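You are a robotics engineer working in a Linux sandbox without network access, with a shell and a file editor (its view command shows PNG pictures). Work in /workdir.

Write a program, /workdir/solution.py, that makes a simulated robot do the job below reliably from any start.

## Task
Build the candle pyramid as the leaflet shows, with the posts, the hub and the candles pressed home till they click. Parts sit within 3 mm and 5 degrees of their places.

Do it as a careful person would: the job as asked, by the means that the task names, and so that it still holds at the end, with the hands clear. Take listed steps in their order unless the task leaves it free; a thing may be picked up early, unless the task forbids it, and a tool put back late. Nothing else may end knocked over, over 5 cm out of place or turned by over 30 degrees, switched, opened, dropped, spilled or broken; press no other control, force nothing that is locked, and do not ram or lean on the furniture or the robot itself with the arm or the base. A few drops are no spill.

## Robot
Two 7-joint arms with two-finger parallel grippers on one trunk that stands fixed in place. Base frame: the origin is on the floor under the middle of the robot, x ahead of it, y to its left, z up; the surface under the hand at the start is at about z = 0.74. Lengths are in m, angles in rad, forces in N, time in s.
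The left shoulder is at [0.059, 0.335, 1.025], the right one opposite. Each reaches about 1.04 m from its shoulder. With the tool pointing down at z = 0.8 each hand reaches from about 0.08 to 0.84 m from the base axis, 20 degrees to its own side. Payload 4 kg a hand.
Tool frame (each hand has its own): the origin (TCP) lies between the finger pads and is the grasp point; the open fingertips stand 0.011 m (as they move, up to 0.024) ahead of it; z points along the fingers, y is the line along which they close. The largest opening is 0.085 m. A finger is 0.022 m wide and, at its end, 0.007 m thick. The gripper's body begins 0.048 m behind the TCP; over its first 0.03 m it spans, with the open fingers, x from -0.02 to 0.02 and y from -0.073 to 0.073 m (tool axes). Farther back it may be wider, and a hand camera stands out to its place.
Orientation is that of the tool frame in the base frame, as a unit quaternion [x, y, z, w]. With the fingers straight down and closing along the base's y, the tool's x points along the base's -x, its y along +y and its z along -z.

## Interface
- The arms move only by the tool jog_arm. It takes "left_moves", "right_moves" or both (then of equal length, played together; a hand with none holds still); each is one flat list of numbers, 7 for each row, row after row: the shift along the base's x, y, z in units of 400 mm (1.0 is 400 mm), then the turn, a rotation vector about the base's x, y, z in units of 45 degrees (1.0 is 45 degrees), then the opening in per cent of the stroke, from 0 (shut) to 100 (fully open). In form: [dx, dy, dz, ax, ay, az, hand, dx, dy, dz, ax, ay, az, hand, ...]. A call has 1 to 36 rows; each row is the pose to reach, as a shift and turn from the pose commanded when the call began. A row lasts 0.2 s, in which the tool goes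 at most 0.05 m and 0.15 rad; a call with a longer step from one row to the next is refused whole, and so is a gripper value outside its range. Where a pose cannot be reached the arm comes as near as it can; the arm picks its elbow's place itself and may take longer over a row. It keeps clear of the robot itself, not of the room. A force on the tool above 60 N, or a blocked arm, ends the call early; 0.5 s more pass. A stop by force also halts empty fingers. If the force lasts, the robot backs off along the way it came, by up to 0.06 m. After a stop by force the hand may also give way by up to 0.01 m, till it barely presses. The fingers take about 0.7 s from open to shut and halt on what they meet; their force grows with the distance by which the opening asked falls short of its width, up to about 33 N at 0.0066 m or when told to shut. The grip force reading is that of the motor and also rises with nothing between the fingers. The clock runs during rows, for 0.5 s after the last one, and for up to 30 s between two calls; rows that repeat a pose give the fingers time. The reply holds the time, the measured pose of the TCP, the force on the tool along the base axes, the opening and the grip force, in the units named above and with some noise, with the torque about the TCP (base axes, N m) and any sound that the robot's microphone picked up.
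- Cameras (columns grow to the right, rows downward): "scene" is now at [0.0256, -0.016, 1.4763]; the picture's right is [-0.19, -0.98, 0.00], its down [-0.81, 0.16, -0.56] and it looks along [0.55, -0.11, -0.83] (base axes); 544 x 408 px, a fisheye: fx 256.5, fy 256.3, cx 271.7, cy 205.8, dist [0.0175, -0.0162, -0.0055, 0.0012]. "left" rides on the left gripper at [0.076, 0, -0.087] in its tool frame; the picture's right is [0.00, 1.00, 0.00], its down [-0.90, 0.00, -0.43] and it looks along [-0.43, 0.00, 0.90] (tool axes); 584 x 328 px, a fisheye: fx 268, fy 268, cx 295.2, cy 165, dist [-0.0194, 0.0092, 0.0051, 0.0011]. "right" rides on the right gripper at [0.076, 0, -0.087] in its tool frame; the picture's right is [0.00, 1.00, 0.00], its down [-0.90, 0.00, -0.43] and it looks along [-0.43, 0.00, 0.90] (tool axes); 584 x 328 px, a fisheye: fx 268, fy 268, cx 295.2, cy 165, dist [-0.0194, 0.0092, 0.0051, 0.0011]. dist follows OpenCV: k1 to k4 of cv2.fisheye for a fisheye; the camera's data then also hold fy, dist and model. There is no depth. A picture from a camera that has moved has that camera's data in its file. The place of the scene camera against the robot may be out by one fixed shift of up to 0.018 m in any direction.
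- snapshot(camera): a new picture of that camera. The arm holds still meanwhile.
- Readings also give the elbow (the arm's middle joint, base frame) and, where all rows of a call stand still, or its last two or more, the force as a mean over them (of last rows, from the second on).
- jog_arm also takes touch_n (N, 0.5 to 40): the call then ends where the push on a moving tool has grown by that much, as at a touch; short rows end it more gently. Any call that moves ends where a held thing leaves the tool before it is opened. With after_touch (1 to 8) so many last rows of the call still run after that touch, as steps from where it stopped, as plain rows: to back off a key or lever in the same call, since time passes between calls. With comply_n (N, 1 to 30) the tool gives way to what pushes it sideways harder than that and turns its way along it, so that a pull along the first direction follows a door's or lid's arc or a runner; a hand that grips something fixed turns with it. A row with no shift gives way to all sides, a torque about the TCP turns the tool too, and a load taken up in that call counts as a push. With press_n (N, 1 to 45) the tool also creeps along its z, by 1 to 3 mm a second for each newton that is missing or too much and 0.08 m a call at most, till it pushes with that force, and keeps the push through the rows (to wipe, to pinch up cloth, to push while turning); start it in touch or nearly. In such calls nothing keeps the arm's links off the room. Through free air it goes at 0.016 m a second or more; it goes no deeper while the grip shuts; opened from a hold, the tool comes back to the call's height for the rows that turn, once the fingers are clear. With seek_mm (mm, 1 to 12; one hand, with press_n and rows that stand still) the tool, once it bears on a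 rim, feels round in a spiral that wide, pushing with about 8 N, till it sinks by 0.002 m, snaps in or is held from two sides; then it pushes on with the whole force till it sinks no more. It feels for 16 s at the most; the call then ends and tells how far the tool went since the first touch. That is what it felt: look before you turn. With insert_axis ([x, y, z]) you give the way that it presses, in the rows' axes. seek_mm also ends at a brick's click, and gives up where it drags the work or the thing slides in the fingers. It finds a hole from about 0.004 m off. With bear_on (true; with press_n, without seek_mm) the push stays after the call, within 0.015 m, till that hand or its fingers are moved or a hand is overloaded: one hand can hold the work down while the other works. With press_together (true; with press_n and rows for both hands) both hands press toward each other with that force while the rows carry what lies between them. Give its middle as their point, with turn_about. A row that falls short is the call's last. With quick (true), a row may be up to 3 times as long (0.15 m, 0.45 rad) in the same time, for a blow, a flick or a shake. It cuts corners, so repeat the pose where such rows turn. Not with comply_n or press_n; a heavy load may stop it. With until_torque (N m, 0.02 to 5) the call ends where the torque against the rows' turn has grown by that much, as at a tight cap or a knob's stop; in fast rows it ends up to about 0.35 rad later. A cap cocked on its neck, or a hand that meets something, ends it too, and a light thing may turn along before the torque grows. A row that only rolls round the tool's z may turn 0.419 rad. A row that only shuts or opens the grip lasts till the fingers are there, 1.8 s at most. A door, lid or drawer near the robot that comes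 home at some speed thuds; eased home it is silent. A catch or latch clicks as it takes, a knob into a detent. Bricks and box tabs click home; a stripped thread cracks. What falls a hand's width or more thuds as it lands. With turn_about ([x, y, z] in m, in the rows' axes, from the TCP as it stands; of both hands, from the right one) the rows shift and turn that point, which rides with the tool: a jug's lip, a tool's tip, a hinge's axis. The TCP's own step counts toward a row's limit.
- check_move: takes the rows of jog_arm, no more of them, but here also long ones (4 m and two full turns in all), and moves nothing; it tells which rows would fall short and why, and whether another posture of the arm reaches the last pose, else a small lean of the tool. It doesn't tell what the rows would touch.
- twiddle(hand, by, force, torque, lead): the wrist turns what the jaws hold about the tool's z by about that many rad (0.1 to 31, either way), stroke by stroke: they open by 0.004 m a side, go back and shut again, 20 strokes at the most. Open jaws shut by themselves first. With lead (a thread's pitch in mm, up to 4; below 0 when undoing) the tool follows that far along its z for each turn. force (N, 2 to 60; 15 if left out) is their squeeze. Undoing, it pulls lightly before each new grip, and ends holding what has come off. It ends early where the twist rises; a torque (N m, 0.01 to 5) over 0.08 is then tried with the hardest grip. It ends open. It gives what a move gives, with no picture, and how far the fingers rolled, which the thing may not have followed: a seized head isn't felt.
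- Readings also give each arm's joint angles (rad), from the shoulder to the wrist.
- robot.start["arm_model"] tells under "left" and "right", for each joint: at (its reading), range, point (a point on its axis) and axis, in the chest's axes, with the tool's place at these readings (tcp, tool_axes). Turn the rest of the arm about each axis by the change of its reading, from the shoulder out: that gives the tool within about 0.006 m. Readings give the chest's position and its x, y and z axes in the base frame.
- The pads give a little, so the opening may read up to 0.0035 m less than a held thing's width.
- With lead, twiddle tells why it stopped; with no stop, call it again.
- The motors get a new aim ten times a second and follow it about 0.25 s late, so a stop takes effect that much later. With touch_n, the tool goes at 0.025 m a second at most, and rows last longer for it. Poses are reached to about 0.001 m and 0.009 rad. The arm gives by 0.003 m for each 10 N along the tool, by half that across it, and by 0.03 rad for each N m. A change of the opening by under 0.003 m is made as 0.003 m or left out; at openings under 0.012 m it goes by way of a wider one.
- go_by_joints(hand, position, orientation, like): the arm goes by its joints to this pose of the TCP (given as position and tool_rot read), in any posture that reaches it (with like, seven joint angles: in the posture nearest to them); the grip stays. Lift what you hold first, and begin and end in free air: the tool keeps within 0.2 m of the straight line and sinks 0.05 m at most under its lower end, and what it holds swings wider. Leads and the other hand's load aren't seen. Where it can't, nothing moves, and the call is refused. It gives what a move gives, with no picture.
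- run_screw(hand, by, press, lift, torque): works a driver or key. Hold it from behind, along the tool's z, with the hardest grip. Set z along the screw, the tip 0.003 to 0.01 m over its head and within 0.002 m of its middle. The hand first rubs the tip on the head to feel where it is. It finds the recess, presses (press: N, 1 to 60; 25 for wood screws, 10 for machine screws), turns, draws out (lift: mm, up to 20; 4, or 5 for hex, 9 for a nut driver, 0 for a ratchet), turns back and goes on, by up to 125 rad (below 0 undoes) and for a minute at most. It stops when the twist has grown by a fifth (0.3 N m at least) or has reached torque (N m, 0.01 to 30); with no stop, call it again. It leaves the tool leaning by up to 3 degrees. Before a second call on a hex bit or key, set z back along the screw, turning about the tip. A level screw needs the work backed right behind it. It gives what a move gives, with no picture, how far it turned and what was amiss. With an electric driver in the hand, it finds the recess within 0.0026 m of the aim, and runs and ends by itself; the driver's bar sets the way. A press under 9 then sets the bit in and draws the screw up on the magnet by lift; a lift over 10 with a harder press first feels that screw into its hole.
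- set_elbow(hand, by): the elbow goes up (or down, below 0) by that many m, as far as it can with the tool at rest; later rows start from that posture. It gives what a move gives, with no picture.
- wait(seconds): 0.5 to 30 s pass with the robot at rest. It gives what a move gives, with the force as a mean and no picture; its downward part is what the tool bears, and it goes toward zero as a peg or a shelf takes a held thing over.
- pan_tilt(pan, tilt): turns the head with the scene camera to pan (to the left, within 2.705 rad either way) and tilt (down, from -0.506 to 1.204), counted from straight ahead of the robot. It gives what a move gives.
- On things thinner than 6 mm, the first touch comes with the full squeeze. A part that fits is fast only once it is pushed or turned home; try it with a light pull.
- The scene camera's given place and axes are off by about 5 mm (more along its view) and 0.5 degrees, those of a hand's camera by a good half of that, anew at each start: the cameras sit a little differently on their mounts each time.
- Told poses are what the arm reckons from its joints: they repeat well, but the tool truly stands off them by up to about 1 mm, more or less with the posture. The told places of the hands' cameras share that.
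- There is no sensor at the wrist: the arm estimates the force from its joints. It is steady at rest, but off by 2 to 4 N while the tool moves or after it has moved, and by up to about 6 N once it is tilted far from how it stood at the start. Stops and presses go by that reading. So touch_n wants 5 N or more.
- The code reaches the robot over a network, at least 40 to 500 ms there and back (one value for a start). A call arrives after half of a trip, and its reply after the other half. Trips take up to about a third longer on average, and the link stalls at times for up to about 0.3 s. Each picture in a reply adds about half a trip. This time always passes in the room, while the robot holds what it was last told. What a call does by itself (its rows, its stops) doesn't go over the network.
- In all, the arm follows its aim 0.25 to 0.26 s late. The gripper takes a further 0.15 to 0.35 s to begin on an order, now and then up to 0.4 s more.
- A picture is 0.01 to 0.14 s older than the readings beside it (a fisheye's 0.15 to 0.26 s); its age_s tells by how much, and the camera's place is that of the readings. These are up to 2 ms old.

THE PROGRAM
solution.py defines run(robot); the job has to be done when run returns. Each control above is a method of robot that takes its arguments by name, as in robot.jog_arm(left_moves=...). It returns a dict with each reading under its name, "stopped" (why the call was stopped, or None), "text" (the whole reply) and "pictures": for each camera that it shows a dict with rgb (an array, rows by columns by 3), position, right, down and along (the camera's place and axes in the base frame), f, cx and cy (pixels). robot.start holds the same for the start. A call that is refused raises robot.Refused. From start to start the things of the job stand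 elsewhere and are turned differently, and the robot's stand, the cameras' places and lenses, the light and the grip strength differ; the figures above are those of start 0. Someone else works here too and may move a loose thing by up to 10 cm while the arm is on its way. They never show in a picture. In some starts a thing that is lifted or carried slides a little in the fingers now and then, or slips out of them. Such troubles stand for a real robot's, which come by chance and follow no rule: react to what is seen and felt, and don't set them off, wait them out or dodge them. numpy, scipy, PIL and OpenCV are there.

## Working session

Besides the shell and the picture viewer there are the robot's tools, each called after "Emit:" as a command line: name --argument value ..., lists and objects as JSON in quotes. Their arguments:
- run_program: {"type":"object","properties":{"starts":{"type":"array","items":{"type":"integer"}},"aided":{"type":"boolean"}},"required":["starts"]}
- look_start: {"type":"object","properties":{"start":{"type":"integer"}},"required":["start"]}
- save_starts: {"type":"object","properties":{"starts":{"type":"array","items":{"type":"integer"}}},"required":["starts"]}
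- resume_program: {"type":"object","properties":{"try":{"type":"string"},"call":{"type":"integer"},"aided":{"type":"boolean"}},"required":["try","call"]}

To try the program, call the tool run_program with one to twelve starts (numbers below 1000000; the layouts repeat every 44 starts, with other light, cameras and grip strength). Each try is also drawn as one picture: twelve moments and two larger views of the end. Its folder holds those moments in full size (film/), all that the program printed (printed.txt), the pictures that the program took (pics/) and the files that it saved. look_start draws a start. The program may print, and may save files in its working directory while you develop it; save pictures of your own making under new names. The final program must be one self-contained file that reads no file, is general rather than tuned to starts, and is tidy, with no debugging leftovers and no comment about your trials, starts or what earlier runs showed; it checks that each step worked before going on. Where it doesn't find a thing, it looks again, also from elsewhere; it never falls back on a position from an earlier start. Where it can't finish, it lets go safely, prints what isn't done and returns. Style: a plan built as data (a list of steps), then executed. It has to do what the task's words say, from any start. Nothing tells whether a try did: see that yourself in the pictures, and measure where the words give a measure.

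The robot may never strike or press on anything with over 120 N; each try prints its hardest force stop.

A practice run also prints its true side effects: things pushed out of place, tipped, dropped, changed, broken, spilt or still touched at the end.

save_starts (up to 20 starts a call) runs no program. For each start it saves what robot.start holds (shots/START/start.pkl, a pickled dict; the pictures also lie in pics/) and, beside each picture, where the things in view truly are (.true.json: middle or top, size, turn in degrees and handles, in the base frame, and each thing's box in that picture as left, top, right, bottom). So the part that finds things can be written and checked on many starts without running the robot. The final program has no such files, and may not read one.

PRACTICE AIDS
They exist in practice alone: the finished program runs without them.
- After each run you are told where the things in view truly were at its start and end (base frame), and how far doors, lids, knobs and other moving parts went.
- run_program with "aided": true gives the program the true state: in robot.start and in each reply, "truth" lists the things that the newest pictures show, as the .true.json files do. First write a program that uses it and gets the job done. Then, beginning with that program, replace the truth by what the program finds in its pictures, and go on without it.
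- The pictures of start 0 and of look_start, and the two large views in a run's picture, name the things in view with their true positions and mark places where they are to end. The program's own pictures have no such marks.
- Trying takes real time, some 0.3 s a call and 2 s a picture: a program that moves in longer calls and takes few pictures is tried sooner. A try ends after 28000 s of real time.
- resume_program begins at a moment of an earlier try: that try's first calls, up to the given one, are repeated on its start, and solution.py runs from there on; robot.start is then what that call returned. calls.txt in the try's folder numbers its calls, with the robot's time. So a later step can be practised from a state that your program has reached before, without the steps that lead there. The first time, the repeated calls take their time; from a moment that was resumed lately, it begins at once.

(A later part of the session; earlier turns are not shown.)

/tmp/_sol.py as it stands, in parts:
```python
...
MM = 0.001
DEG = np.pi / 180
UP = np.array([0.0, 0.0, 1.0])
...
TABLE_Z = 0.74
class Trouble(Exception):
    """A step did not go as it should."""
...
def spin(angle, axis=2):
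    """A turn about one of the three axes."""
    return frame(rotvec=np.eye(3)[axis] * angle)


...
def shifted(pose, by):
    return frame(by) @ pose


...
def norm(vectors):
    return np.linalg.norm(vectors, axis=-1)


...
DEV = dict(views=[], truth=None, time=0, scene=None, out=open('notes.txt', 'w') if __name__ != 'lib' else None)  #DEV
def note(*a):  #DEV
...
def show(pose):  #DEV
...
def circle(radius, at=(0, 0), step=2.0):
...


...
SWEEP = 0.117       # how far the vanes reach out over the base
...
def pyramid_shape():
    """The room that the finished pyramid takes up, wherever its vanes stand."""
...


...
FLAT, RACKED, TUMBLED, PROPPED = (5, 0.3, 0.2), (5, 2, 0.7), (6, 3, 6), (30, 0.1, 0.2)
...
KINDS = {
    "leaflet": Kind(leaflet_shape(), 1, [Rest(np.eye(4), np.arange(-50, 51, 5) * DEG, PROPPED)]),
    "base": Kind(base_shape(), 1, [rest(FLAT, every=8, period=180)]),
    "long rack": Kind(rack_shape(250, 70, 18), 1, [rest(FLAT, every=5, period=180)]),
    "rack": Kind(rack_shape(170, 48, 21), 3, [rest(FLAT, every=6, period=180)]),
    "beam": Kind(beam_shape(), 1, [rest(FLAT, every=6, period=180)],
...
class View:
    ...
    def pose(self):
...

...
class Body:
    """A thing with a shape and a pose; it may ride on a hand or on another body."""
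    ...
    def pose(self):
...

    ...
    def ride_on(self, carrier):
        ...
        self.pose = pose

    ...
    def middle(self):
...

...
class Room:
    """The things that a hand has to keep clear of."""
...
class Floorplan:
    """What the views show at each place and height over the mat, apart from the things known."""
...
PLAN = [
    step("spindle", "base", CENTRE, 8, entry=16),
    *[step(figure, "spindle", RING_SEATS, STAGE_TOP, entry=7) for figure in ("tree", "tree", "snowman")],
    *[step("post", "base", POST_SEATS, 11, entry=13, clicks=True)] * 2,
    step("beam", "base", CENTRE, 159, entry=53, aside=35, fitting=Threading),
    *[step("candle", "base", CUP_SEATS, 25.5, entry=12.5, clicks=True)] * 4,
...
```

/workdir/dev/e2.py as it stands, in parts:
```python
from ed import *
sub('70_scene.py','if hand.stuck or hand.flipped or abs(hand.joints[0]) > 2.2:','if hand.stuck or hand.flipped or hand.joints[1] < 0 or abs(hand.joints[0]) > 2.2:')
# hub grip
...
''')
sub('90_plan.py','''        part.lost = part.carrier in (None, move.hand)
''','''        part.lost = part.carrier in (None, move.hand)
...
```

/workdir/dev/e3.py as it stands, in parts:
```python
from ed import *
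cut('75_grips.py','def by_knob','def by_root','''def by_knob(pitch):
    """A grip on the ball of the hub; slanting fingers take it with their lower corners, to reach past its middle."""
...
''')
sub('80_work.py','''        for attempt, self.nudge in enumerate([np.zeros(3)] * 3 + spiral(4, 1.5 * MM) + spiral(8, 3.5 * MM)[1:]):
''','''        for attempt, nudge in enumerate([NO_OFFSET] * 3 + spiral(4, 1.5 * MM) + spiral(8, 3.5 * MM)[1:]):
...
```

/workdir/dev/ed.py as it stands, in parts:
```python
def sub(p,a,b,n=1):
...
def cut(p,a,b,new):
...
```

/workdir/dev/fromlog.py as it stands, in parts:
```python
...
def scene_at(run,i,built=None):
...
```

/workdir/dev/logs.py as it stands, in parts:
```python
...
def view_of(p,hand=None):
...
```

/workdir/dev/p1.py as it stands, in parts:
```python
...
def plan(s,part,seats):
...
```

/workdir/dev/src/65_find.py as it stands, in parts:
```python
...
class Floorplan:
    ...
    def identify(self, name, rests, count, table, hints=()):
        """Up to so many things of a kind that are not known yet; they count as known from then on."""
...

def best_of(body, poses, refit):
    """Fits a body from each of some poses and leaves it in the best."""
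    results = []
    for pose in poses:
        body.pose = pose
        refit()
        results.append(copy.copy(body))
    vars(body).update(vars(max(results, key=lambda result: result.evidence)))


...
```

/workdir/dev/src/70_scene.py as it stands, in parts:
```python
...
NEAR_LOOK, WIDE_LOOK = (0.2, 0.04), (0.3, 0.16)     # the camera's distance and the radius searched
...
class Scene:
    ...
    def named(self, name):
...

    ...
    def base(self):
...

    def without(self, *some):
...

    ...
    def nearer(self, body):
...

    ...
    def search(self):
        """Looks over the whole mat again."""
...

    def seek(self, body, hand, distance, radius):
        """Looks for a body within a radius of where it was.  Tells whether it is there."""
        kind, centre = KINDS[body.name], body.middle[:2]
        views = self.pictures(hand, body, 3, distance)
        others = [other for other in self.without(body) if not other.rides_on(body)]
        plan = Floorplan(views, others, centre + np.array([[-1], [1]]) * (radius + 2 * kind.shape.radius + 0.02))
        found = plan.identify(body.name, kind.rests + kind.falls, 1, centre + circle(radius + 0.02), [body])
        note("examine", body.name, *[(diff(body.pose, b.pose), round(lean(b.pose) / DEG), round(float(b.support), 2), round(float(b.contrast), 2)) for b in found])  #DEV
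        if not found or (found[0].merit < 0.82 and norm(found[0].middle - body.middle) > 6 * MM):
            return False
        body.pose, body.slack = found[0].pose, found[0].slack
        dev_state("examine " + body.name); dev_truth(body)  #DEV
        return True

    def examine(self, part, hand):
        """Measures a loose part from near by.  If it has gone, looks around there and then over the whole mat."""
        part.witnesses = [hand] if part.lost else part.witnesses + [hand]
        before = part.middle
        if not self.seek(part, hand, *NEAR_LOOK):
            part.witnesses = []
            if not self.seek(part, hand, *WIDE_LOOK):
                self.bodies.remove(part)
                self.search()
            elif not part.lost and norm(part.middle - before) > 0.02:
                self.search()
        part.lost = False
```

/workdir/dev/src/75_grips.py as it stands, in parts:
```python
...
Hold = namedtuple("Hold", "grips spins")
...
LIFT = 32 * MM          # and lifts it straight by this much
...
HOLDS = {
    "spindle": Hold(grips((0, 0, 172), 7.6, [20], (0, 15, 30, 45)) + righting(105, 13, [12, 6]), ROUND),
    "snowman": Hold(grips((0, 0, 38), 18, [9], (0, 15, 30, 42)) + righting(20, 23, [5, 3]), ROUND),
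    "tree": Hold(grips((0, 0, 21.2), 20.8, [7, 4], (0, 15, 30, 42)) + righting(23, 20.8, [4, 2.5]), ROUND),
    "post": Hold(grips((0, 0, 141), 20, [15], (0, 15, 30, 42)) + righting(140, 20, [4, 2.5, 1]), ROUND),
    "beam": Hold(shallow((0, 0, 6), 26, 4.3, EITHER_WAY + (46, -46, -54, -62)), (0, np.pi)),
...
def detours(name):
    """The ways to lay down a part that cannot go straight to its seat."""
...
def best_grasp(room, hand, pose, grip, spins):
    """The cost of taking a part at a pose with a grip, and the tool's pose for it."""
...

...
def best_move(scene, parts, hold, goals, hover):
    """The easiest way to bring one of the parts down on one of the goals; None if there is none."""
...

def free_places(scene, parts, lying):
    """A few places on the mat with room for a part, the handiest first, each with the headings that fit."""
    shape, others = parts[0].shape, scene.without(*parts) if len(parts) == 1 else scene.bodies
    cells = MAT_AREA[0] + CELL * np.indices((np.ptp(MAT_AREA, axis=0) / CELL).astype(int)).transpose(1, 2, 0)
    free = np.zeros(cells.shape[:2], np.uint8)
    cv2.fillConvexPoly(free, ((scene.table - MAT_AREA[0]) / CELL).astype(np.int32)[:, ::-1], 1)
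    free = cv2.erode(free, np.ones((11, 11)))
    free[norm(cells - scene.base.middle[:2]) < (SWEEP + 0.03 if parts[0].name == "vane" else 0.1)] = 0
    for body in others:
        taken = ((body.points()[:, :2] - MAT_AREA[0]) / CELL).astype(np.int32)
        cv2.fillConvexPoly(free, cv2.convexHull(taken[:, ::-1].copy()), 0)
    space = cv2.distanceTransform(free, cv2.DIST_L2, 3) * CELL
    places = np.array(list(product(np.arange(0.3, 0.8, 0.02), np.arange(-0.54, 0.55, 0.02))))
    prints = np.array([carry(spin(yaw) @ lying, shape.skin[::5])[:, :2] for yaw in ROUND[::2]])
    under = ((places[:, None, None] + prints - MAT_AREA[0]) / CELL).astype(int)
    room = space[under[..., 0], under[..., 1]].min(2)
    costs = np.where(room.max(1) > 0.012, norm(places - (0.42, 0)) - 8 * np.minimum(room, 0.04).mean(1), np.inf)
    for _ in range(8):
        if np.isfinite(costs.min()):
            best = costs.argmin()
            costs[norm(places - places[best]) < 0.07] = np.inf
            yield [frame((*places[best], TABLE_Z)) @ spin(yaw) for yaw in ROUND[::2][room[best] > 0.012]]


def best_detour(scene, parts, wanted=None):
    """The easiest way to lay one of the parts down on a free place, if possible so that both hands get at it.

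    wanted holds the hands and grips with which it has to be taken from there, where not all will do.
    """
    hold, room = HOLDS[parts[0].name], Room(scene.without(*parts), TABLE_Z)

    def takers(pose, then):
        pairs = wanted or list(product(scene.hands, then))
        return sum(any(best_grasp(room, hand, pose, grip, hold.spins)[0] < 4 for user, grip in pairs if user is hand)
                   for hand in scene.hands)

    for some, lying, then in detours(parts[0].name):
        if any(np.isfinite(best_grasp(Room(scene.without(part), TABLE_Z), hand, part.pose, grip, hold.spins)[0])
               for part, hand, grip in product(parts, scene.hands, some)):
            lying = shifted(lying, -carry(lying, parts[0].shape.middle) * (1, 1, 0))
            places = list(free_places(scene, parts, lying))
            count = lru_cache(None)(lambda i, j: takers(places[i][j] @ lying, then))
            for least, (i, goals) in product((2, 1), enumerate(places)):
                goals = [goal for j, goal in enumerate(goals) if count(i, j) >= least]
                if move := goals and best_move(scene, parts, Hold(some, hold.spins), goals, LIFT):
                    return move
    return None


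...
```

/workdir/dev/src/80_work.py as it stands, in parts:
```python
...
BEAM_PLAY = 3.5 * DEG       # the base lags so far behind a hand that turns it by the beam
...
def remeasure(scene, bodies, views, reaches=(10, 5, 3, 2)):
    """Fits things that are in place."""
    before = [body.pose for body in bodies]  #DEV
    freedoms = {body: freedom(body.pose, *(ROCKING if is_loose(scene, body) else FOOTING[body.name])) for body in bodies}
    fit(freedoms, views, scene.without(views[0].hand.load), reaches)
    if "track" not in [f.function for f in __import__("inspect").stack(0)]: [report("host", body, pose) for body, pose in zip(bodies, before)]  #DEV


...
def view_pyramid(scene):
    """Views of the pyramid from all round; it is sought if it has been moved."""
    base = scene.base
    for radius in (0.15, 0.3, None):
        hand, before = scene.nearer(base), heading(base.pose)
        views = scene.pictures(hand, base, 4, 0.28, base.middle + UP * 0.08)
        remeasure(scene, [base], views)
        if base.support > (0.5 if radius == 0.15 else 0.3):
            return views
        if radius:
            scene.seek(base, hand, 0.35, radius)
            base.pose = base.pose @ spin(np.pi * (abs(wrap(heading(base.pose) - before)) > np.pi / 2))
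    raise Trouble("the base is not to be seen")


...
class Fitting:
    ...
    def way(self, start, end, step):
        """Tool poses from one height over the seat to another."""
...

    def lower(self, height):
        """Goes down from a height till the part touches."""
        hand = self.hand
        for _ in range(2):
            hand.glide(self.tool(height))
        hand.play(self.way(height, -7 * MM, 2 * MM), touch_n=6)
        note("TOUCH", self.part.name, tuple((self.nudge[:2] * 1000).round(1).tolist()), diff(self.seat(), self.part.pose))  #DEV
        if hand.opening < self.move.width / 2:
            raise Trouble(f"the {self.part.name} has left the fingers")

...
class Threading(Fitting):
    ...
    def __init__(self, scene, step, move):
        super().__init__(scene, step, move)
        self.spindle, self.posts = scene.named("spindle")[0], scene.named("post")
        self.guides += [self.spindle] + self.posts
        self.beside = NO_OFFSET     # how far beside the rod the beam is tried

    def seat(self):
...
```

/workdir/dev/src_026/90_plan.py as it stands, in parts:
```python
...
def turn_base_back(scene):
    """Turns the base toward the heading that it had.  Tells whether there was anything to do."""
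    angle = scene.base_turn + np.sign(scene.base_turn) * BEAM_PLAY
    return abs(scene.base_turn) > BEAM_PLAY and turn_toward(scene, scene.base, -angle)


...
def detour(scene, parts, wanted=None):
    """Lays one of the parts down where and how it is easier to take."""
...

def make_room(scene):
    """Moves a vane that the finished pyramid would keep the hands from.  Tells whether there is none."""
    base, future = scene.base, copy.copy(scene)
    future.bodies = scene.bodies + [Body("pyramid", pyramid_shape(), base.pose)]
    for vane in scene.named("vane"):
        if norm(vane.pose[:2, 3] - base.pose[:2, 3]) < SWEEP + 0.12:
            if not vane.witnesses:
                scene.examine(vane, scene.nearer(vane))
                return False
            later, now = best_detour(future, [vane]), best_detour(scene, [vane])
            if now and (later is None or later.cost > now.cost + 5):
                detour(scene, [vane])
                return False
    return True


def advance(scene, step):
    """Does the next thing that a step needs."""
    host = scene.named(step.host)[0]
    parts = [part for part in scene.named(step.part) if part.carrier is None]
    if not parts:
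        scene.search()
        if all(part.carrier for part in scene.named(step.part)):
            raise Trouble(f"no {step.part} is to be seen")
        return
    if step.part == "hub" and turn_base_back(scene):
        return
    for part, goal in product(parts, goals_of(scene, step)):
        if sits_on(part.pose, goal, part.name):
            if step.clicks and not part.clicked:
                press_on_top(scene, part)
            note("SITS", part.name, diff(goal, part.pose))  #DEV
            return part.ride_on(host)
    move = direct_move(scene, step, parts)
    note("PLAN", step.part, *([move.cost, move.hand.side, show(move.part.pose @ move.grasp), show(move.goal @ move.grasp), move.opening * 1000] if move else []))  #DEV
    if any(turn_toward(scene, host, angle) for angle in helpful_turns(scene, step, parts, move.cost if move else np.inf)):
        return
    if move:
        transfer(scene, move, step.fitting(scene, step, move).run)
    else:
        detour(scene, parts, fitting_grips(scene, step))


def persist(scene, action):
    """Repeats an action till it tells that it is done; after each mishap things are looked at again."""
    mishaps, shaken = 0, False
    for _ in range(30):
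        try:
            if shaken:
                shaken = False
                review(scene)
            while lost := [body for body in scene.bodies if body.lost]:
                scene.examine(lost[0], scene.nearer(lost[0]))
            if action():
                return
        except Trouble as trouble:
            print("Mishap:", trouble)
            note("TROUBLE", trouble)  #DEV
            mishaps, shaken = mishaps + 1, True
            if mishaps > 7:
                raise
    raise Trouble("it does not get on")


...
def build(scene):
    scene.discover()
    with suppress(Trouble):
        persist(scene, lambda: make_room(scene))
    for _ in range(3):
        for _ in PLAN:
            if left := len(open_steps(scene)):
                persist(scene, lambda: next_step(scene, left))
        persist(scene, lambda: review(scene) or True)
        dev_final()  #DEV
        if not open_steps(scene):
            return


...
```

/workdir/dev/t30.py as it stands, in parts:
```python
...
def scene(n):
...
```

```bash
cd /workdir/dev; export OMP_NUM_THREADS=1; grep -v "   mv" ../runs/026_start32/notes.txt | awk -F'[][|]' '$2>=1215 && $2<1530' | cut -c1-170 | grep -v "TRUTH \(tree\|snow\)" | head -70;  python3 logs.py ../runs/026_start32 1 141:all:0,0,584,328 142:all:0,0,584,328 143:all:0,0,584,328 144:all:0,0,584,328 145:all:0,0,584,328 146:all:0,0,584,328
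```

```text
[1235|1099|121] examine beam ('[-5.7 20.2 -0.1][ 0.2  0.1 -0.1]', 0, 0.91, 0.78)
[1235|1099|121] TRUTH beam [-0.1  0.7  0.6] yaw -74.00 106 tilt 0 0.05
[1235|1102|122] PLAN beam 3.14 right [535.8 -86.3 766.8][106.4  12.  180. ] [ 677.1 -164.6  925.8][ -99.8   12.  -179.7] 48.00
[1235|1105|122] elbow 0.04 0.01
[1251|1111|122] pre beam [-0.1  0.3 -0. ][0.1 0.  0.1] sup 0.92 0.78 180
[1251|1111|122] TRUTH beam [0.  0.5 0.6] yaw -74.00 106 tilt 0 0.06
[1258|1115|122] closed beam 26.00 of 26.00
[1274|1136|124] held beam [ 0.1  0.9 -0.5][-0.1  0.   0. ] sup 0.89 0.70 164
[1274|1136|124] TRUTH beam [-0.3 -0.3  1.1] yaw 89.00 -91 tilt 0 0.16
[1276|1139|124] held beam [-0.2 -0.4  0.4][-0.1 -0.   0.2] sup 0.92 0.74 163
[1276|1139|124] TRUTH beam [-0.6 -0.2  0.5] yaw 89.00 -91 tilt 1 0.67
[1276|1140|124] host base [ 0.  -0.  -0.1][-0.   0.   0.3] sup 0.76 0.61 467
[1276|1140|124] host spindle [ 0.2 -0.1  0.2][ 0.1 -0.1 -2.1] sup 0.78 0.50 364
[1276|1140|124] host post [ 0.1 -0.3  0.1][ 0.3 -0.1 -0. ] sup 0.74 0.34 99
[1276|1140|124] host post [-0.2  0.5  0. ][-1.1 -0.4  0.1] sup 0.50 0.04 147
[1280|1144|124] held beam [0.1 1.7 0. ][-0.1 -0.  -0.1] sup 0.81 0.64 164
[1280|1144|124] TRUTH beam [-0.7 -1.6  1.2] yaw 89.00 -91 tilt 0 0.51
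[1280|1144|125] host base [ 0.  -0.1 -0.1][-0.  -0.  -0.1] sup 0.76 0.59 842
[1280|1144|125] host spindle [ 0.  -0.1  0.1][ 0.  -0.  -0.1] sup 0.79 0.52 398
[1280|1144|125] host post [ 0.1 -0.2  0.1][-0. -0. -0.] sup 0.75 0.35 100
[1280|1144|125] host post [-0.2 -0.   0. ][ 0. -0. -0.] sup 0.45 0.05 177
[1287|1151|125] TOUCH beam (0.0, 0.0) [-8.3  1.9 39. ][ 0.3 -0.2  0. ]
[1293|1158|125] TOUCH beam (0.0, 0.0) [-8.   0.2 39.2][ 0.3 -0.3  0.2]
[1303|1171|125] TOUCH beam (0.0, 0.0) [0.4 1.6 0.1][-0.  -0.1 -0.3]
[1322|1184|125] CHECK beam [-1.   0.1  0.3][-0.  -0.1 -0.1] sup 0.81 0.55 277
[1322|1184|125] TRUTH beam [-1.3  0.2  0.9] yaw 89.00 -91 tilt 0 0.27
[1322|1187|128] PLAN candle 2.48 left [579.1 272.9 808.2][ 74.9  14.6 179.3] [ 621.3 -104.5  831.9][ 179.4   15.2 -179.9] 35.80
[1347|1204|129] examine candle ('[-1.   0.1  2.2][0.3 0.4 0.7]', 1, 0.69, 0.59)
[1347|1204|129] TRUTH candle [-1.  -0.4  1.2] yaw -83.00 1 tilt 0 0.68
[1347|1207|132] PLAN candle 2.47 left [577.7 272.7 810.4][ 90.6  14.4 179.6] [ 621.3 -104.5  831.9][ 179.4   15.2 -179.9] 35.80
[1347|1210|132] elbow 0.08 0.01
[1357|1213|133] pre candle [-0.  -0.2  0. ][-0.   0.1  0. ] sup 0.78 0.62 71
[1357|1213|133] TRUTH candle [-1.  -0.2  1.2] yaw -83.00 1 tilt 0 0.63
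[1364|1216|133] closed candle 14.00 of 13.80
[1382|1239|135] held candle [ 0.4 -0.9 -0.1][-0.4 -0.3  0.1] sup 0.79 0.50 77
[1382|1239|135] TRUTH candle [-1.  -0.1  1.1] yaw 5.00 89 tilt 1 0.94
[1382|1239|135] host base [ 1.  -0.3  0. ][ 0.  -0.  -0.3] sup 0.75 0.56 289
[1385|1243|135] held candle [-0.9  0.4  0.2][ 0.   0.4 -0. ] sup 0.83 0.56 64
[1385|1243|135] TRUTH candle [-1.  -0.1  0.7] yaw 5.00 89 tilt 0 0.27
[1385|1243|135] host base [-0.1  0.1 -0.1][ 0. -0. -0.] sup 0.72 0.54 530
[1390|1248|135] TOUCH candle (0.0, 0.0) [-0.2 -0.2 10.4][ 0.2 -0.1 -0.2]
[1394|1252|135] held candle [ 0.8 -0.2  0. ][-0.1 -0.5  0. ] sup 0.81 0.56 68
[1394|1252|135] TRUTH candle [-1.6  0.5  0.5] yaw 5.00 89 tilt 1 0.62
[1394|1252|135] host base [ 0.  -0.2  0.1][ 0.   0.  -0.1] sup 0.75 0.57 292
[1398|1256|135] held candle [-0.5  0.1  0.1][ 0.1  0.5 -0. ] sup 0.80 0.53 65
[1398|1256|135] TRUTH candle [-0.7  0.7  0.3] yaw 5.00 89 tilt 0 0.57
[1398|1256|135] host base [-0.1  0.1  0.1][0. 0. 0.] sup 0.74 0.55 529
[1404|1261|135] TOUCH candle (0.0, 0.0) [-0.3  0.4  2.1][-0.  -0.1 -0.1]
[1406|1264|135] press 12 1.94 0
[1407|1266|135] press 17 1.64 0
[1409|1269|135] press 22 0.74 1
[1424|1281|136] CHECK candle [ 0.6 -0.1  0.6][-0.2 -0.3 -0. ] sup 0.85 0.69 87
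[1424|1281|136] TRUTH candle [-1.1  0.6  1.5] yaw 5.00 89 tilt 0 0.26
[1424|1283|137] PLAN candle 2.68 right [593.1 136.4 807.3][-105.2   15.1  179.7] [ 606.7 -194.1  832.1][161.   15.3 179.9] 35.80
[1460|1305|138] examine candle ('[-0.7 -0.3  3.1][-0.1 -0.4 -0.1]', 0, 0.85, 0.74)
[1460|1307|139] PLAN candle 2.72 right [592.  136.2 810.4][-105.2   15.1 -179.9] [ 606.7 -194.1  832.1][161.   15.3 179.9] 35.80
[1469|1312|139] pre candle [0.3 0.2 0. ][-0. -0. -0.] sup 0.85 0.75 72
[1476|1316|139] closed candle 14.00 of 13.80
[1492|1331|140] held candle [0.1 0.3 0.5][ 0.3  0.3 -0. ] sup 0.81 0.50 64
[1492|1331|140] host base [-0.5  0.5  0.1][-0.   0.   0.3] sup 0.74 0.53 243
[1495|1335|140] held candle [-0.5  0.7  0.5][ 0.2  0.4 -0. ] sup 0.77 0.38 76
[1495|1335|140] host base [-0.1 -0.1  0.1][-0.  0. -0.] sup 0.73 0.51 440
[1502|1341|140] TOUCH candle (0.0, 0.0) [-0.4  0.7  2.3][-0.2 -0.1 -0.1]
[1504|1344|140] press 12 1.95 0
[1505|1346|140] press 17 0.66 1
[1522|1360|141] CHECK candle [ 1.9 -2.5  0.9][-1.8 -1.4 -0. ] sup 0.80 0.62 141
[1522|1363|143] PLAN candle 10.81 right [586.4 180.9 819.7][ 45.1  -8.  178.9] [ 745.7 -125.4  843.9][ -3.6  -8.2 180. ] 35.80
[1522|1402|163] TURN 2.61 beam right -60.00 of -60.00
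```

View /workdir/v/a.png

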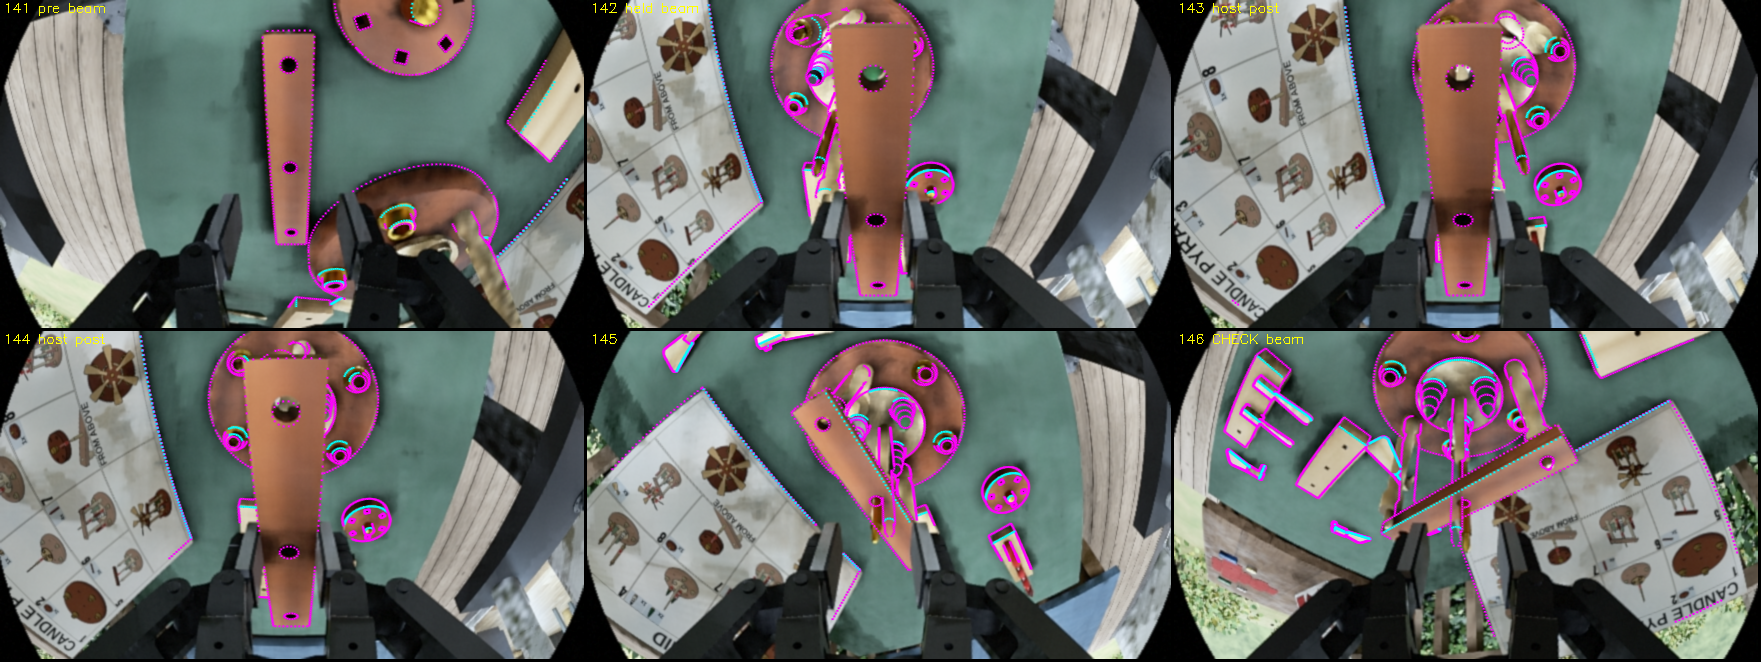

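```bash
cd /workdir/dev; export OMP_NUM_THREADS=1; python3 - <<'E'
from ed import *
sub('80_work.py','''        self.guides += [self.spindle] + self.posts
''','''        self.guides += [self.spindle] + self.posts
        self.sockets = [post.local for post in self.posts]
''')
sub('80_work.py','''    def lower(self, height):
        """Where the beam''','''    def forget_posts(self):
        """The posts stand fast, so what was measured of them holds for one attempt only."""
        for post, socket in zip(self.posts, self.sockets):
            post.local = socket

    def aim(self, doubtful):
        self.forget_posts()
        super().aim(doubtful)

    def insert(self):
        try:
            super().insert()
        finally:
            self.forget_posts()

    def lower(self, height):
        """Where the beam''')
sub('80_work.py','''        remeasure(scene, [base], views)
        if base.support''','''        poses = [base.pose @ spin(angle * DEG) for angle in range(-24, 25, 6)]
        best_of(base, poses, partial(remeasure, scene, [base], views))
        note("base", show(base.pose), base.support)  #DEV
        if base.support''')
sub('80_work.py','''    if "track" not in [f.function''','''    if "best_of" not in [f.function''')
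sub('70_scene.py','''        found = plan.identify(body.name, kind.rests + kind.falls, 1, centre + circle(radius + 0.02), [body])''','''        hints = [body] + near_misses(body)
        found = plan.identify(body.name, kind.rests + kind.falls, 1, centre + circle(radius + 0.02), hints)''')
sub('65_find.py','''def best_of(body, poses, refit):''','''def near_misses(body):
    """The ways in which a part may hang on the pyramid if it has missed a seat up there."""
    changes = product(range(-40, 41, 10), (0, 14, -12, -26)) if body.pose[2, 3] > TABLE_Z + 0.1 else []
    return [Body(body.name, body.shape, shifted(body.pose @ spin(angle * DEG), UP * z * MM)) for angle, z in changes]


def best_of(body, poses, refit):''')
cut('70_scene.py','''        part.witnesses = [hand] if part.lost''',None,'''        before, was_lost = part.middle, part.lost
        near = self.seek(part, hand, *NEAR_LOOK)
        if not near and not self.seek(part, hand, *WIDE_LOOK):
            self.bodies.remove(part)
            self.search()
            raise Trouble(f"the {part.name} was not where it had been")
        moved, part.lost = norm(part.middle - before), False
        part.witnesses = [hand] + part.witnesses * (not was_lost) if near and moved < 12 * MM else []
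        if not near and not was_lost and moved > 0.02:
            self.search()


''')
cut('90_plan.py','def make_room(scene):','def advance(scene, step):','''def make_room(scene, cleared):
    """Moves a vane that the finished pyramid would keep the hands from.  Tells whether there is none."""
    for vane in scene.named("vane"):
        if vane not in cleared and norm(vane.pose[:2, 3] - scene.base.pose[:2, 3]) < SWEEP + 0.12:
            if not vane.witnesses:
                scene.examine(vane, scene.nearer(vane))
                return False
            if taking_cost(foreseen(scene), vane) > taking_cost(scene, vane) + 7:
                detour(scene, [vane])
                cleared += [vane] * vane.lost
                return False
            cleared.append(vane)
    return True


''')
sub('90_plan.py','persist(scene, lambda: make_room(scene))','persist(scene, partial(make_room, scene, []))')
sub('90_plan.py','mishaps > 7','mishaps > 9')
sub('75_grips.py','''def free_places(scene, parts, lying):''','''def taking_cost(scene, vane):
    """How hard it is to lift a vane in any way and to put it back."""
    some = [grip._replace(end=grip.pose) for way in detours("vane") for grip in way.grips]
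    move = best_move(scene, [vane], Hold(some, (0,)), [vane.pose], LIFT)
    return move.cost if move else np.inf


def foreseen(scene):
    """The scene with the room that the pyramid is going to take up."""
    future = copy.copy(scene)
    future.bodies = scene.bodies + [Body("pyramid", pyramid_shape(), scene.base.pose)]
    return future


def free_places(scene, parts, lying):''')
sub('75_grips.py','''    hold, room = HOLDS[parts[0].name], Room(scene.without(*parts), TABLE_Z)
''','''    later = foreseen(scene) if parts[0].name == "vane" else scene
    hold, room = HOLDS[parts[0].name], Room(later.without(*parts), TABLE_Z)
''')
E
cat /tmp/d1.txt
cat > t68.py <<'E'
from fromlog import *
s,L=scene_at('../runs/026_start26',27)
for v in s.named('vane'):
    d=norm(v.pose[:2,3]-s.base.pose[:2,3])
    if d<SWEEP+.12:
        t=time.time(); a=taking_cost(s,v); t1=time.time(); b=taking_cost(foreseen(s),v); t2=time.time(); m=best_detour(s,[v]); print(d,a,b,t1-t,t2-t1,show(m.goal),time.time()-t2)
        room=Room(foreseen(s).without(v),TABLE_Z)
        print(sorted((round(g.cost+best_grasp(room,h,v.pose,g,(0,))[0],1),h.side) for h in s.hands for g in detours('vane')[0].grips)[:5])
E
python3 t68.py
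```

```text
surveys/20.pkl 22 24 MISS [] low [('rack', 0.92)]
surveys/26.pkl 22 24 MISS [] low [('rack', 0.88), ('spindle', 0.89), ('post', 0.92)]
surveys/32.pkl 22 24 MISS [] low [('rack', 0.93)]
surveys/17.pkl 23 24 MISS [] low [('rack', 0.88)]
../runs/013_start19/log.pkl 23 24 MISS [] low [('rack', 0.93), ('rack', 0.84), ('post', 0.91), ('post', 0.94), ('tree', 0.93)]
0.18189432947470374 1.9850943641827719 9.664242944049292 0.21307873725891113 2.9278299808502197 [400.34  44.19 753.04][ 60.   11.  -29.5] 0.6102023124694824
[(np.float64(5.9), 'left'), (np.float64(5.9), 'left'), (np.float64(6.1), 'left'), (np.float64(6.1), 'left'), (np.float64(6.4), 'left')]
```

```bash
cd /workdir/dev; export OMP_NUM_THREADS=1; cat > t69.py <<'E'
from fromlog import *
s,L=scene_at('../runs/026_start32',191)
print([(i,L[i]['tag']) for i in range(188,240)])
def V(a,b):
    out=[]
    for p in L[a:b]:
        if p['rgb'].ndim<3: p['rgb']=cv2.imdecode(p['rgb'],1)
        v=view_of(p); v.hand.load=None; out.append(v)
    return out
views=V(191,195); base=s.base; DEV['views']=[dict(tag='',hand='left')]
t=time.time()
best_of(base,[base.pose @ spin(angle * DEG) for angle in range(-24, 25, 6)],partial(remeasure,s,[base],views)); print(show(base.pose),base.support,time.time()-t)
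b=s.named('beam')[0]; b.ride_on(None); b.pose=base.pose@PLAN[6].seats[0]; b.slack=TUMBLED
i=[i for i in range(195,len(L)) if L[i]['tag']=='CHECK beam'][0]
views=V(i-1,i+2); kind=KINDS['beam']; centre=b.middle[:2]
plan = Floorplan(views, s.without(b), centre + np.array([[-1], [1]]) * (.04 + 2 * kind.shape.radius + 0.02))
f=plan.identify('beam', kind.rests + kind.falls, 1, centre + circle(.06), [b]+near_misses(b)); print([(show(x.pose),x.merit) for x in f],time.time()-t)
E
python3 t69.py; cat sim.py | head -70
```

```text
[(188, ''), (189, 'CHECK candle'), (190, 'host base'), (191, ''), (192, ''), (193, ''), (194, 'CHECK post'), (195, ''), (196, 'CHECK post'), (197, ''), (198, 'CHECK post'), (199, ''), (200, 'CHECK post'), (201, ''), (202, 'CHECK beam'), (203, ''), (204, 'CHECK beam'), (205, ''), (206, 'CHECK candle'), (207, ''), (208, 'CHECK candle'), (209, ''), (210, 'CHECK candle'), (211, ''), (212, 'CHECK candle'), (213, ''), (214, 'CHECK candle'), (215, ''), (216, 'CHECK candle'), (217, ''), (218, 'CHECK candle'), (219, ''), (220, 'CHECK candle'), (221, ''), (222, 'CHECK candle'), (223, ''), (224, ''), (225, ''), (226, ''), (227, ''), (228, ''), (229, ''), (230, ''), (231, ''), (232, ''), (233, ''), (234, ''), (235, ''), (236, ''), (237, ''), (238, ''), (239, '')]
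[ 669.1  -161.09  739.12][69.77  0.02 -0.28] 0.7296435344781923 1.2201976776123047
[('[ 679.9  -162.87  891.93][79.43 -7.28  6.68]', np.float64(0.8469253105763915))] 5.395931720733643
# kinematic rehearsal on detected scenes: vision is stubbed
from lib import *
import lib, traceback
from scipy.spatial.transform import Rotation as R
class Mock:
    class Refused(Exception): pass
    def __init__(s):
        s.start=pickle.load(open(f'/workdir/shots/0/start.pkl','rb')); s.st={k:v for k,v in s.start.items() if k not in('pictures','arm_model')}; s.st['text']=''; s.calls=0; s.width=0; s.pics=0
    def jog_arm(s,left_moves=None,right_moves=None,**k):
        s.calls+=1; s.st['stopped']=None; s.st['text']='heard: snap' if k.get('press_n',0)>10 else ''
        for side,m in (('left',left_moves),('right',right_moves)):
            if m is None: continue
            m=np.reshape(m,(-1,7)); assert len(m)<=36
            p0=np.array(s.st[side+'_position']); R0=R.from_quat(s.st[side+'_tool_rot']); pl,Rl=p0,R0; h=s.scene.hands[side=='right']
            for r in m:
                p=p0+r[:3]*.4; Q=R.from_rotvec(r[3:6]*np.pi/4)*R0
                assert np.linalg.norm(p-pl)<=.05 and (Q*Rl.inv()).magnitude()<=.15,(np.linalg.norm(p-pl),(Q*Rl.inv()).magnitude()); pl,Rl=p,Q
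                T=frame(p,Q.as_rotvec()); _,el,_,ro=h.posture(T); q=list(s.st[side+'_joint angles']); last=np.pi-h.sign*q[6]
                if not h.reaches(T): note('UNREACHABLE',show(T),h.posture(T)[0::2])
                ro=np.clip(last+wrap(ro-last),.2,6.08); q[6]=(np.pi-ro)*h.sign; s.st[side+'_joint angles']=q
            if k.get('touch_n')==6 and h.load and s.fitting: p=p+UP*0.007
            if k.get('touch_n')==6 and not h.load: p=p+UP*0.005; s.st['stopped']='touch'
            s.st[side+'_position']=p; s.st[side+'_tool_rot']=Q.as_quat(); s.st[side+'_elbow']=el; s.st[side+'_opening']=max(m[-1,6]*.00085,s.width); s.st['time']+=len(m)*.2+.7
        return dict(s.st)
    def go_by_joints(s,hand,position,orientation,like):
        s.st[hand+'_position']=position; s.st[hand+'_tool_rot']=orientation; s.st[hand+'_joint angles']=like; return dict(s.st)
    def set_elbow(s,**k): return dict(s.st)
class FV:
    def __init__(s,h): s.hand=h; s.pose=h.pose@CAMERA_IN_TOOL; s.carried=[]; M.pics+=1
def fake_fit(fr,*a,**k):
    for b in fr: b.support=.8; b.contrast=.5; b.seen=100
lib.dev_truth=lambda p:0; lib.fit=fake_fit; Hand.look=lambda h:FV(h); lib.dev_state=lambda *a:0; lib.dev_save=lambda:0; lib.report=lambda *a:0; lib.track=lambda *a:0; lib.dev_final=lambda:0
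_c=lib.close_on
def close(scene,move): M.width=move.width; M.fitting=True; _c(scene,move)
lib.close_on=close
_l=lib.lay_down
def lay(scene,move): M.fitting=False; _l(scene,move)
lib.lay_down=lay
def examine(s,part,hand):
    part.witnesses=[hand] if part.lost else part.witnesses+[hand]
    s.pictures(hand,part,3)
    if part.name=='vane' and not M.fitting and part is M.last:
        roll=np.degrees(np.arctan2(part.pose[2,1],part.pose[2,2])); K=KINDS['vane']; r=K.rests[0] if -42<roll<25 else K.rests[1] if -132<roll<=-42 else K.rests[2] if abs(roll)>140 else K.falls[1]
        part.pose=frame((*part.pose[:2,3],TABLE_Z))@spin(heading(part.pose))@r.pose; M.fitting=True
    part.lost=False
Scene.examine=examine
_g=lib.let_go
def lg(scene,hand,o): M.last=hand.load; _g(scene,hand,o)
lib.let_go=lg
_d=lib.detour
def det(scene,parts,*a):
    pickle.dump(([(b.name,b.pose,b.carrier.name if b.carrier else None) for b in scene.bodies],scene.table),open(f'/tmp/det{M.n}_{M.k}.pkl','wb')); M.k+=1
    if M.k>12: raise SystemExit
    _d(scene,parts,*a)
lib.detour=det
def rehearse(n,seed=0,bx=0,byaw=0):
    global M
    M=Mock(); M.n=n; M.k=0; M.fitting=True; M.last=None; B,tb,_=pickle.load(open(f'scenes/{n}.pkl','rb')); DEV['out']=open(f'/tmp/sim{n}.txt','w'); t0=time.time()
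    def discover(s):
        M.scene=s
        for h in s.hands: h.straighten()
        s.bodies=[Body(a,KINDS[a].shape,b) for a,b in B]; s.table=tb; s.floor=TABLE_Z
        if seed:
            g=np.random.default_rng(seed); b=s.named('base')[0]; b.pose=b.pose@spin(g.uniform(0,3.14))
            for b in s.named('spindle')+s.named('hub'): b.pose=b.pose@spin(g.uniform(0,6.28))
        if bx:
            b=s.named('base')[0]; b.pose=frame((bx/1000,b.pose[1,3],TABLE_Z))@spin(byaw*DEG)
        for h in s.hands[::-1]: s.pictures(h,s.named('base')[0],4,.21)
    Scene.discover=discover
    try: run(M)
```

```bash
cd /workdir/dev; export OMP_NUM_THREADS=1; cat mkscene.py; for n in 26 27 32 22; do python3 mkscene.py ../runs/026_start$n $n; done; (timeout 560 python3 sim.py 27 4 15 > /tmp/s1.txt 2>&1 &); timeout 540 python3 sim.py 32 22 17; cat /tmp/s1.txt
```

```text
from logs import *
for run,n in zip(sys.argv[1::2],sys.argv[2::2]):
    L=load(run); i=[k for k,p in enumerate(L) if p['tag']][0]; k=16
    hands={s:H([p for p in L[:i] if p['hand']==s][-1]['mount']) for s in('left','right')}
    V=[view_of(p,hands[p['hand']]) for p in L[:16]]; t0=time.time()
    plan=Floorplan(V); tb=plan.table()
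    for name,kind in list(KINDS.items())*2: plan.identify(name,kind.rests,kind.count-sum(b.name==name for b in plan.known),tb)
    print(n,len(plan.known),' '.join(f"{b.name[:4]}:{b.support:.2f}+{b.contrast:.2f}" for b in plan.known),f'{time.time()-t0:.0f}s')
    pickle.dump(([(b.name,b.pose) for b in plan.known],tb,None),open(f'scenes/{n}.pkl','wb'))
26 24 leaf:0.85+0.79 base:0.67+0.53 long:0.68+0.48 rack:0.61+0.50 rack:0.63+0.35 rack:0.57+0.32 beam:0.78+0.67 hub:0.89+0.71 spin:0.64+0.25 post:0.76+0.34 post:0.74+0.16 cand:0.89+0.83 cand:0.87+0.80 cand:0.86+0.77 cand:0.86+0.76 snow:0.67+0.37 tree:0.67+0.45 tree:0.59+0.39 vane:0.86+0.73 vane:0.85+0.70 vane:0.84+0.40 vane:0.85+0.39 vane:0.82+0.40 vane:0.82+0.36 19s
27 24 leaf:0.91+0.83 base:0.76+0.62 long:0.72+0.49 rack:0.62+0.46 rack:0.63+0.44 rack:0.55+0.38 beam:0.84+0.77 hub:0.84+0.70 spin:0.64+0.28 post:0.80+0.45 post:0.71+0.40 cand:0.84+0.73 cand:0.83+0.71 cand:0.83+0.71 cand:0.78+0.69 snow:0.75+0.43 tree:0.59+0.42 tree:0.58+0.42 vane:0.89+0.79 vane:0.87+0.75 vane:0.87+0.71 vane:0.87+0.59 vane:0.86+0.52 vane:0.84+0.52 21s
32 24 leaf:0.92+0.65 base:0.75+0.62 long:0.73+0.48 rack:0.65+0.46 rack:0.58+0.42 rack:0.56+0.36 beam:0.82+0.73 hub:0.84+0.72 spin:0.74+0.25 post:0.80+0.46 post:0.76+0.41 cand:0.86+0.76 cand:0.86+0.74 cand:0.82+0.72 cand:0.81+0.70 snow:0.67+0.41 tree:0.58+0.45 tree:0.58+0.41 vane:0.88+0.75 vane:0.85+0.69 vane:0.80+0.69 vane:0.80+0.68 vane:0.88+0.51 vane:0.84+0.44 19s
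22 24 leaf:0.85+0.80 base:0.72+0.55 long:0.70+0.46 rack:0.66+0.48 rack:0.63+0.43 rack:0.60+0.46 beam:0.82+0.75 hub:0.88+0.77 spin:0.76+0.26 post:0.79+0.39 post:0.76+0.26 cand:0.94+0.85 cand:0.89+0.83 cand:0.92+0.80 cand:0.89+0.81 snow:0.71+0.43 tree:0.64+0.45 tree:0.60+0.43 vane:0.90+0.77 vane:0.89+0.78 vane:0.89+0.74 vane:0.82+0.55 vane:0.89+0.40 vane:0.86+0.39 20s
Stopped: it does not get on
Not in place: hub, vane, vane, vane, vane, vane, vane
32 sp4r sp4r tr3r tr3r tr4l tr4l sn4l sn4l po3l po3l po4r po4r be3r be3r ca2l ca2l ca3r ca3r ca9r TURN2(ber-60) ca3r ca3r ca3r ca3r TURN1(ber88) TURN2(ber24) TURN2(ber24) TURN2(ber24) TURN2(ber24) TURN2(ber24) TURN2(ber24) TURN2(ber24) TURN2(ber24) TURN2(ber24) TURN2(ber24) TURN2(ber24) TURN2(ber24) TURN2(ber24) TURN2(ber24) TURN2(ber24) TURN2(ber24) TURN2(ber24) TURN2(ber24) TURN2(ber24) TURN2(ber24) TURN2(ber24) TURN2(ber24) TURN2(ber24) TURN2(ber24) TURN2(ber24) TURN2(ber24) TURN2(ber24) TURN2(ber24) TURN2(ber24) | t=2242 calls=717 pics=255 cpu=83
22 sp1l sp1l tr3r tr3r tr4l tr4l sn3r sn3r po1l po1l po2l po2l be2l be2l ca2l ca2l ca2l ca2l ca3l ca3l ca4l ca4l hu1l hu1l va2l va2l va2r va2r va2r va2r va4r va4r va5l va5l va8r TURN1(var-90) va5r va5r | t=1346 calls=463 pics=167 cpu=63
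Stopped: it does not get on
Not in place: hub, vane, vane, vane, vane, vane, vane
17 sp3l sp3l tr4l tr4l tr6l tr6l sn12l TURN4(spl60) sn3l sn3l po2l po2l po4l po4l be3l be3l ca2l ca2l ca2l ca2l ca7l ca7l ca14r TURN2(ber-120) ca2l ca2l TURN3(bel98) TURN2(ber73) TURN2(ber24) TURN2(ber24) TURN2(ber24) TURN2(ber24) TURN2(ber24) TURN2(ber24) TURN2(ber24) TURN2(ber24) TURN2(ber24) TURN2(ber24) TURN2(ber24) TURN2(ber24) TURN2(ber24) TURN2(ber24) TURN2(ber24) TURN2(ber24) TURN2(ber24) TURN2(ber24) TURN2(ber24) TURN2(ber24) TURN2(ber24) TURN2(ber24) TURN2(ber24) TURN2(ber24) TURN2(ber24) TURN2(ber24) TURN2(ber24) TURN2(ber24) | t=2672 calls=835 pics=258 cpu=139
Stopped: it does not get on
Not in place: hub, vane, vane, vane, vane, vane, vane
27 sp3l sp3l tr3l tr3l tr3r tr3r sn- TURN10(spl-120) sn3r sn3r po3l po3l po4l po4l be6r be6r ca3l ca3l ca3l ca3l ca14r TURN4(ber-80) ca3l ca3l ca5l ca5l TURN4(ber108) TURN3(ber24) TURN3(ber24) TURN3(ber24) TURN3(ber24) TURN3(ber24) TURN3(ber24) TURN3(ber24) TURN3(ber24) TURN3(ber24) TURN3(ber24) TURN3(ber24) TURN3(ber24) TURN3(ber24) TURN3(ber24) TURN3(ber24) TURN3(ber24) TURN3(ber24) TURN3(ber24) TURN3(ber24) TURN3(ber24) TURN3(ber24) TURN3(ber24) TURN3(ber24) TURN3(ber24) TURN3(ber24) TURN3(ber24) TURN3(ber24) TURN3(ber24) TURN3(ber24) | t=2463 calls=820 pics=261 cpu=88
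4 sp3l sp3l tr3l tr3l tr3l tr3l sn3r sn3r po1l po1l po1l po1l be2l be2l ca2l ca2l ca2l ca2l ca2l ca2l ca3l ca3l hu1l hu1l va2l va2l va2r va2r va2l va2l va2r va2r va7r TURN1(var-60) va4r va4r va7r | t=1354 calls=469 pics=167 cpu=76
15 DETOUR11 sp7l sp7l tr3l tr3l tr5l tr5l sn9r TURN8(spr-60) sn3r sn3r po2l po2l po6l po6l be3l be3l ca2l ca2l ca3l ca3l ca4l ca4l ca5r ca5r hu3l hu3l va3r va3r va6r va6r va6l va- DETOUR3 va- DETOUR3 va7l va- DETOUR7 va- DETOUR7 va- TURN2(val30) va6l va- DETOUR9 va- DETOUR9 va- TURN6(val120) va6l | t=1730 calls=597 pics=193 cpu=116
```

```bash
cd /workdir/dev; export OMP_NUM_THREADS=1; python3 - <<'E'
from ed import *
sub('80_work.py','for angle in range(-24, 25, 6)]','for angle in sorted(range(-24, 25, 6), key=abs)]')
sub('90_plan.py','return abs(scene.base_turn) > BEAM_PLAY and','return abs(scene.base_turn) > 10 * DEG and')
E
(timeout 400 python3 sim.py 27 > /tmp/s1.txt 2>&1 &); timeout 400 python3 sim.py 26; sleep 20; cat /tmp/s1.txt; python3 build.py; cp -r src src_027; cat sum.sh
```

```text
26 DETOUR4 sp2l sp2l tr3r tr3r tr4r tr4r sn4l sn4l po1l po1l po3l po3l be2r be2r ca2l ca2l ca2l ca2l ca2r ca2r ca2r ca2r hu1r hu1r va2r va2r va2r va2r va2r va2r va2r va2r va3r va3r va5r va5r | t=1344 calls=469 pics=172 cpu=64
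2409 lines
#!/bin/bash
# summary of the notable events of runs
for d in "$@"; do echo "== $d"; cat $d/printed.txt | head -12
grep -E "DROPPED|DRAG|GIVEN|TROUBLE|SECOND|UNSEATED|SITS|TURN|DETOUR|RIDERS|locate|FINAL|left the tool|force stop" $d/notes.txt | cut -c1-250
echo touches: $(grep TOUCH $d/notes.txt | sed -E 's/.*TOUCH ([a-z]{2})[a-z]* \([^)]*\) \[ *[^ ]+ +[^ ]+ +([^] ]+) *\].*/\1\2/')
echo presses: $(grep "press " $d/notes.txt | grep -v mv | awk '$5>0{print $3}')
echo weak: $(grep -E "CHECK" $d/notes.txt | sed -E 's/.*CHECK ([a-z]+).*sup /\1 /' | awk '$2+$3<0.85 && $4>=30 {print $1":"$2+$3"/"$4}')
done
```

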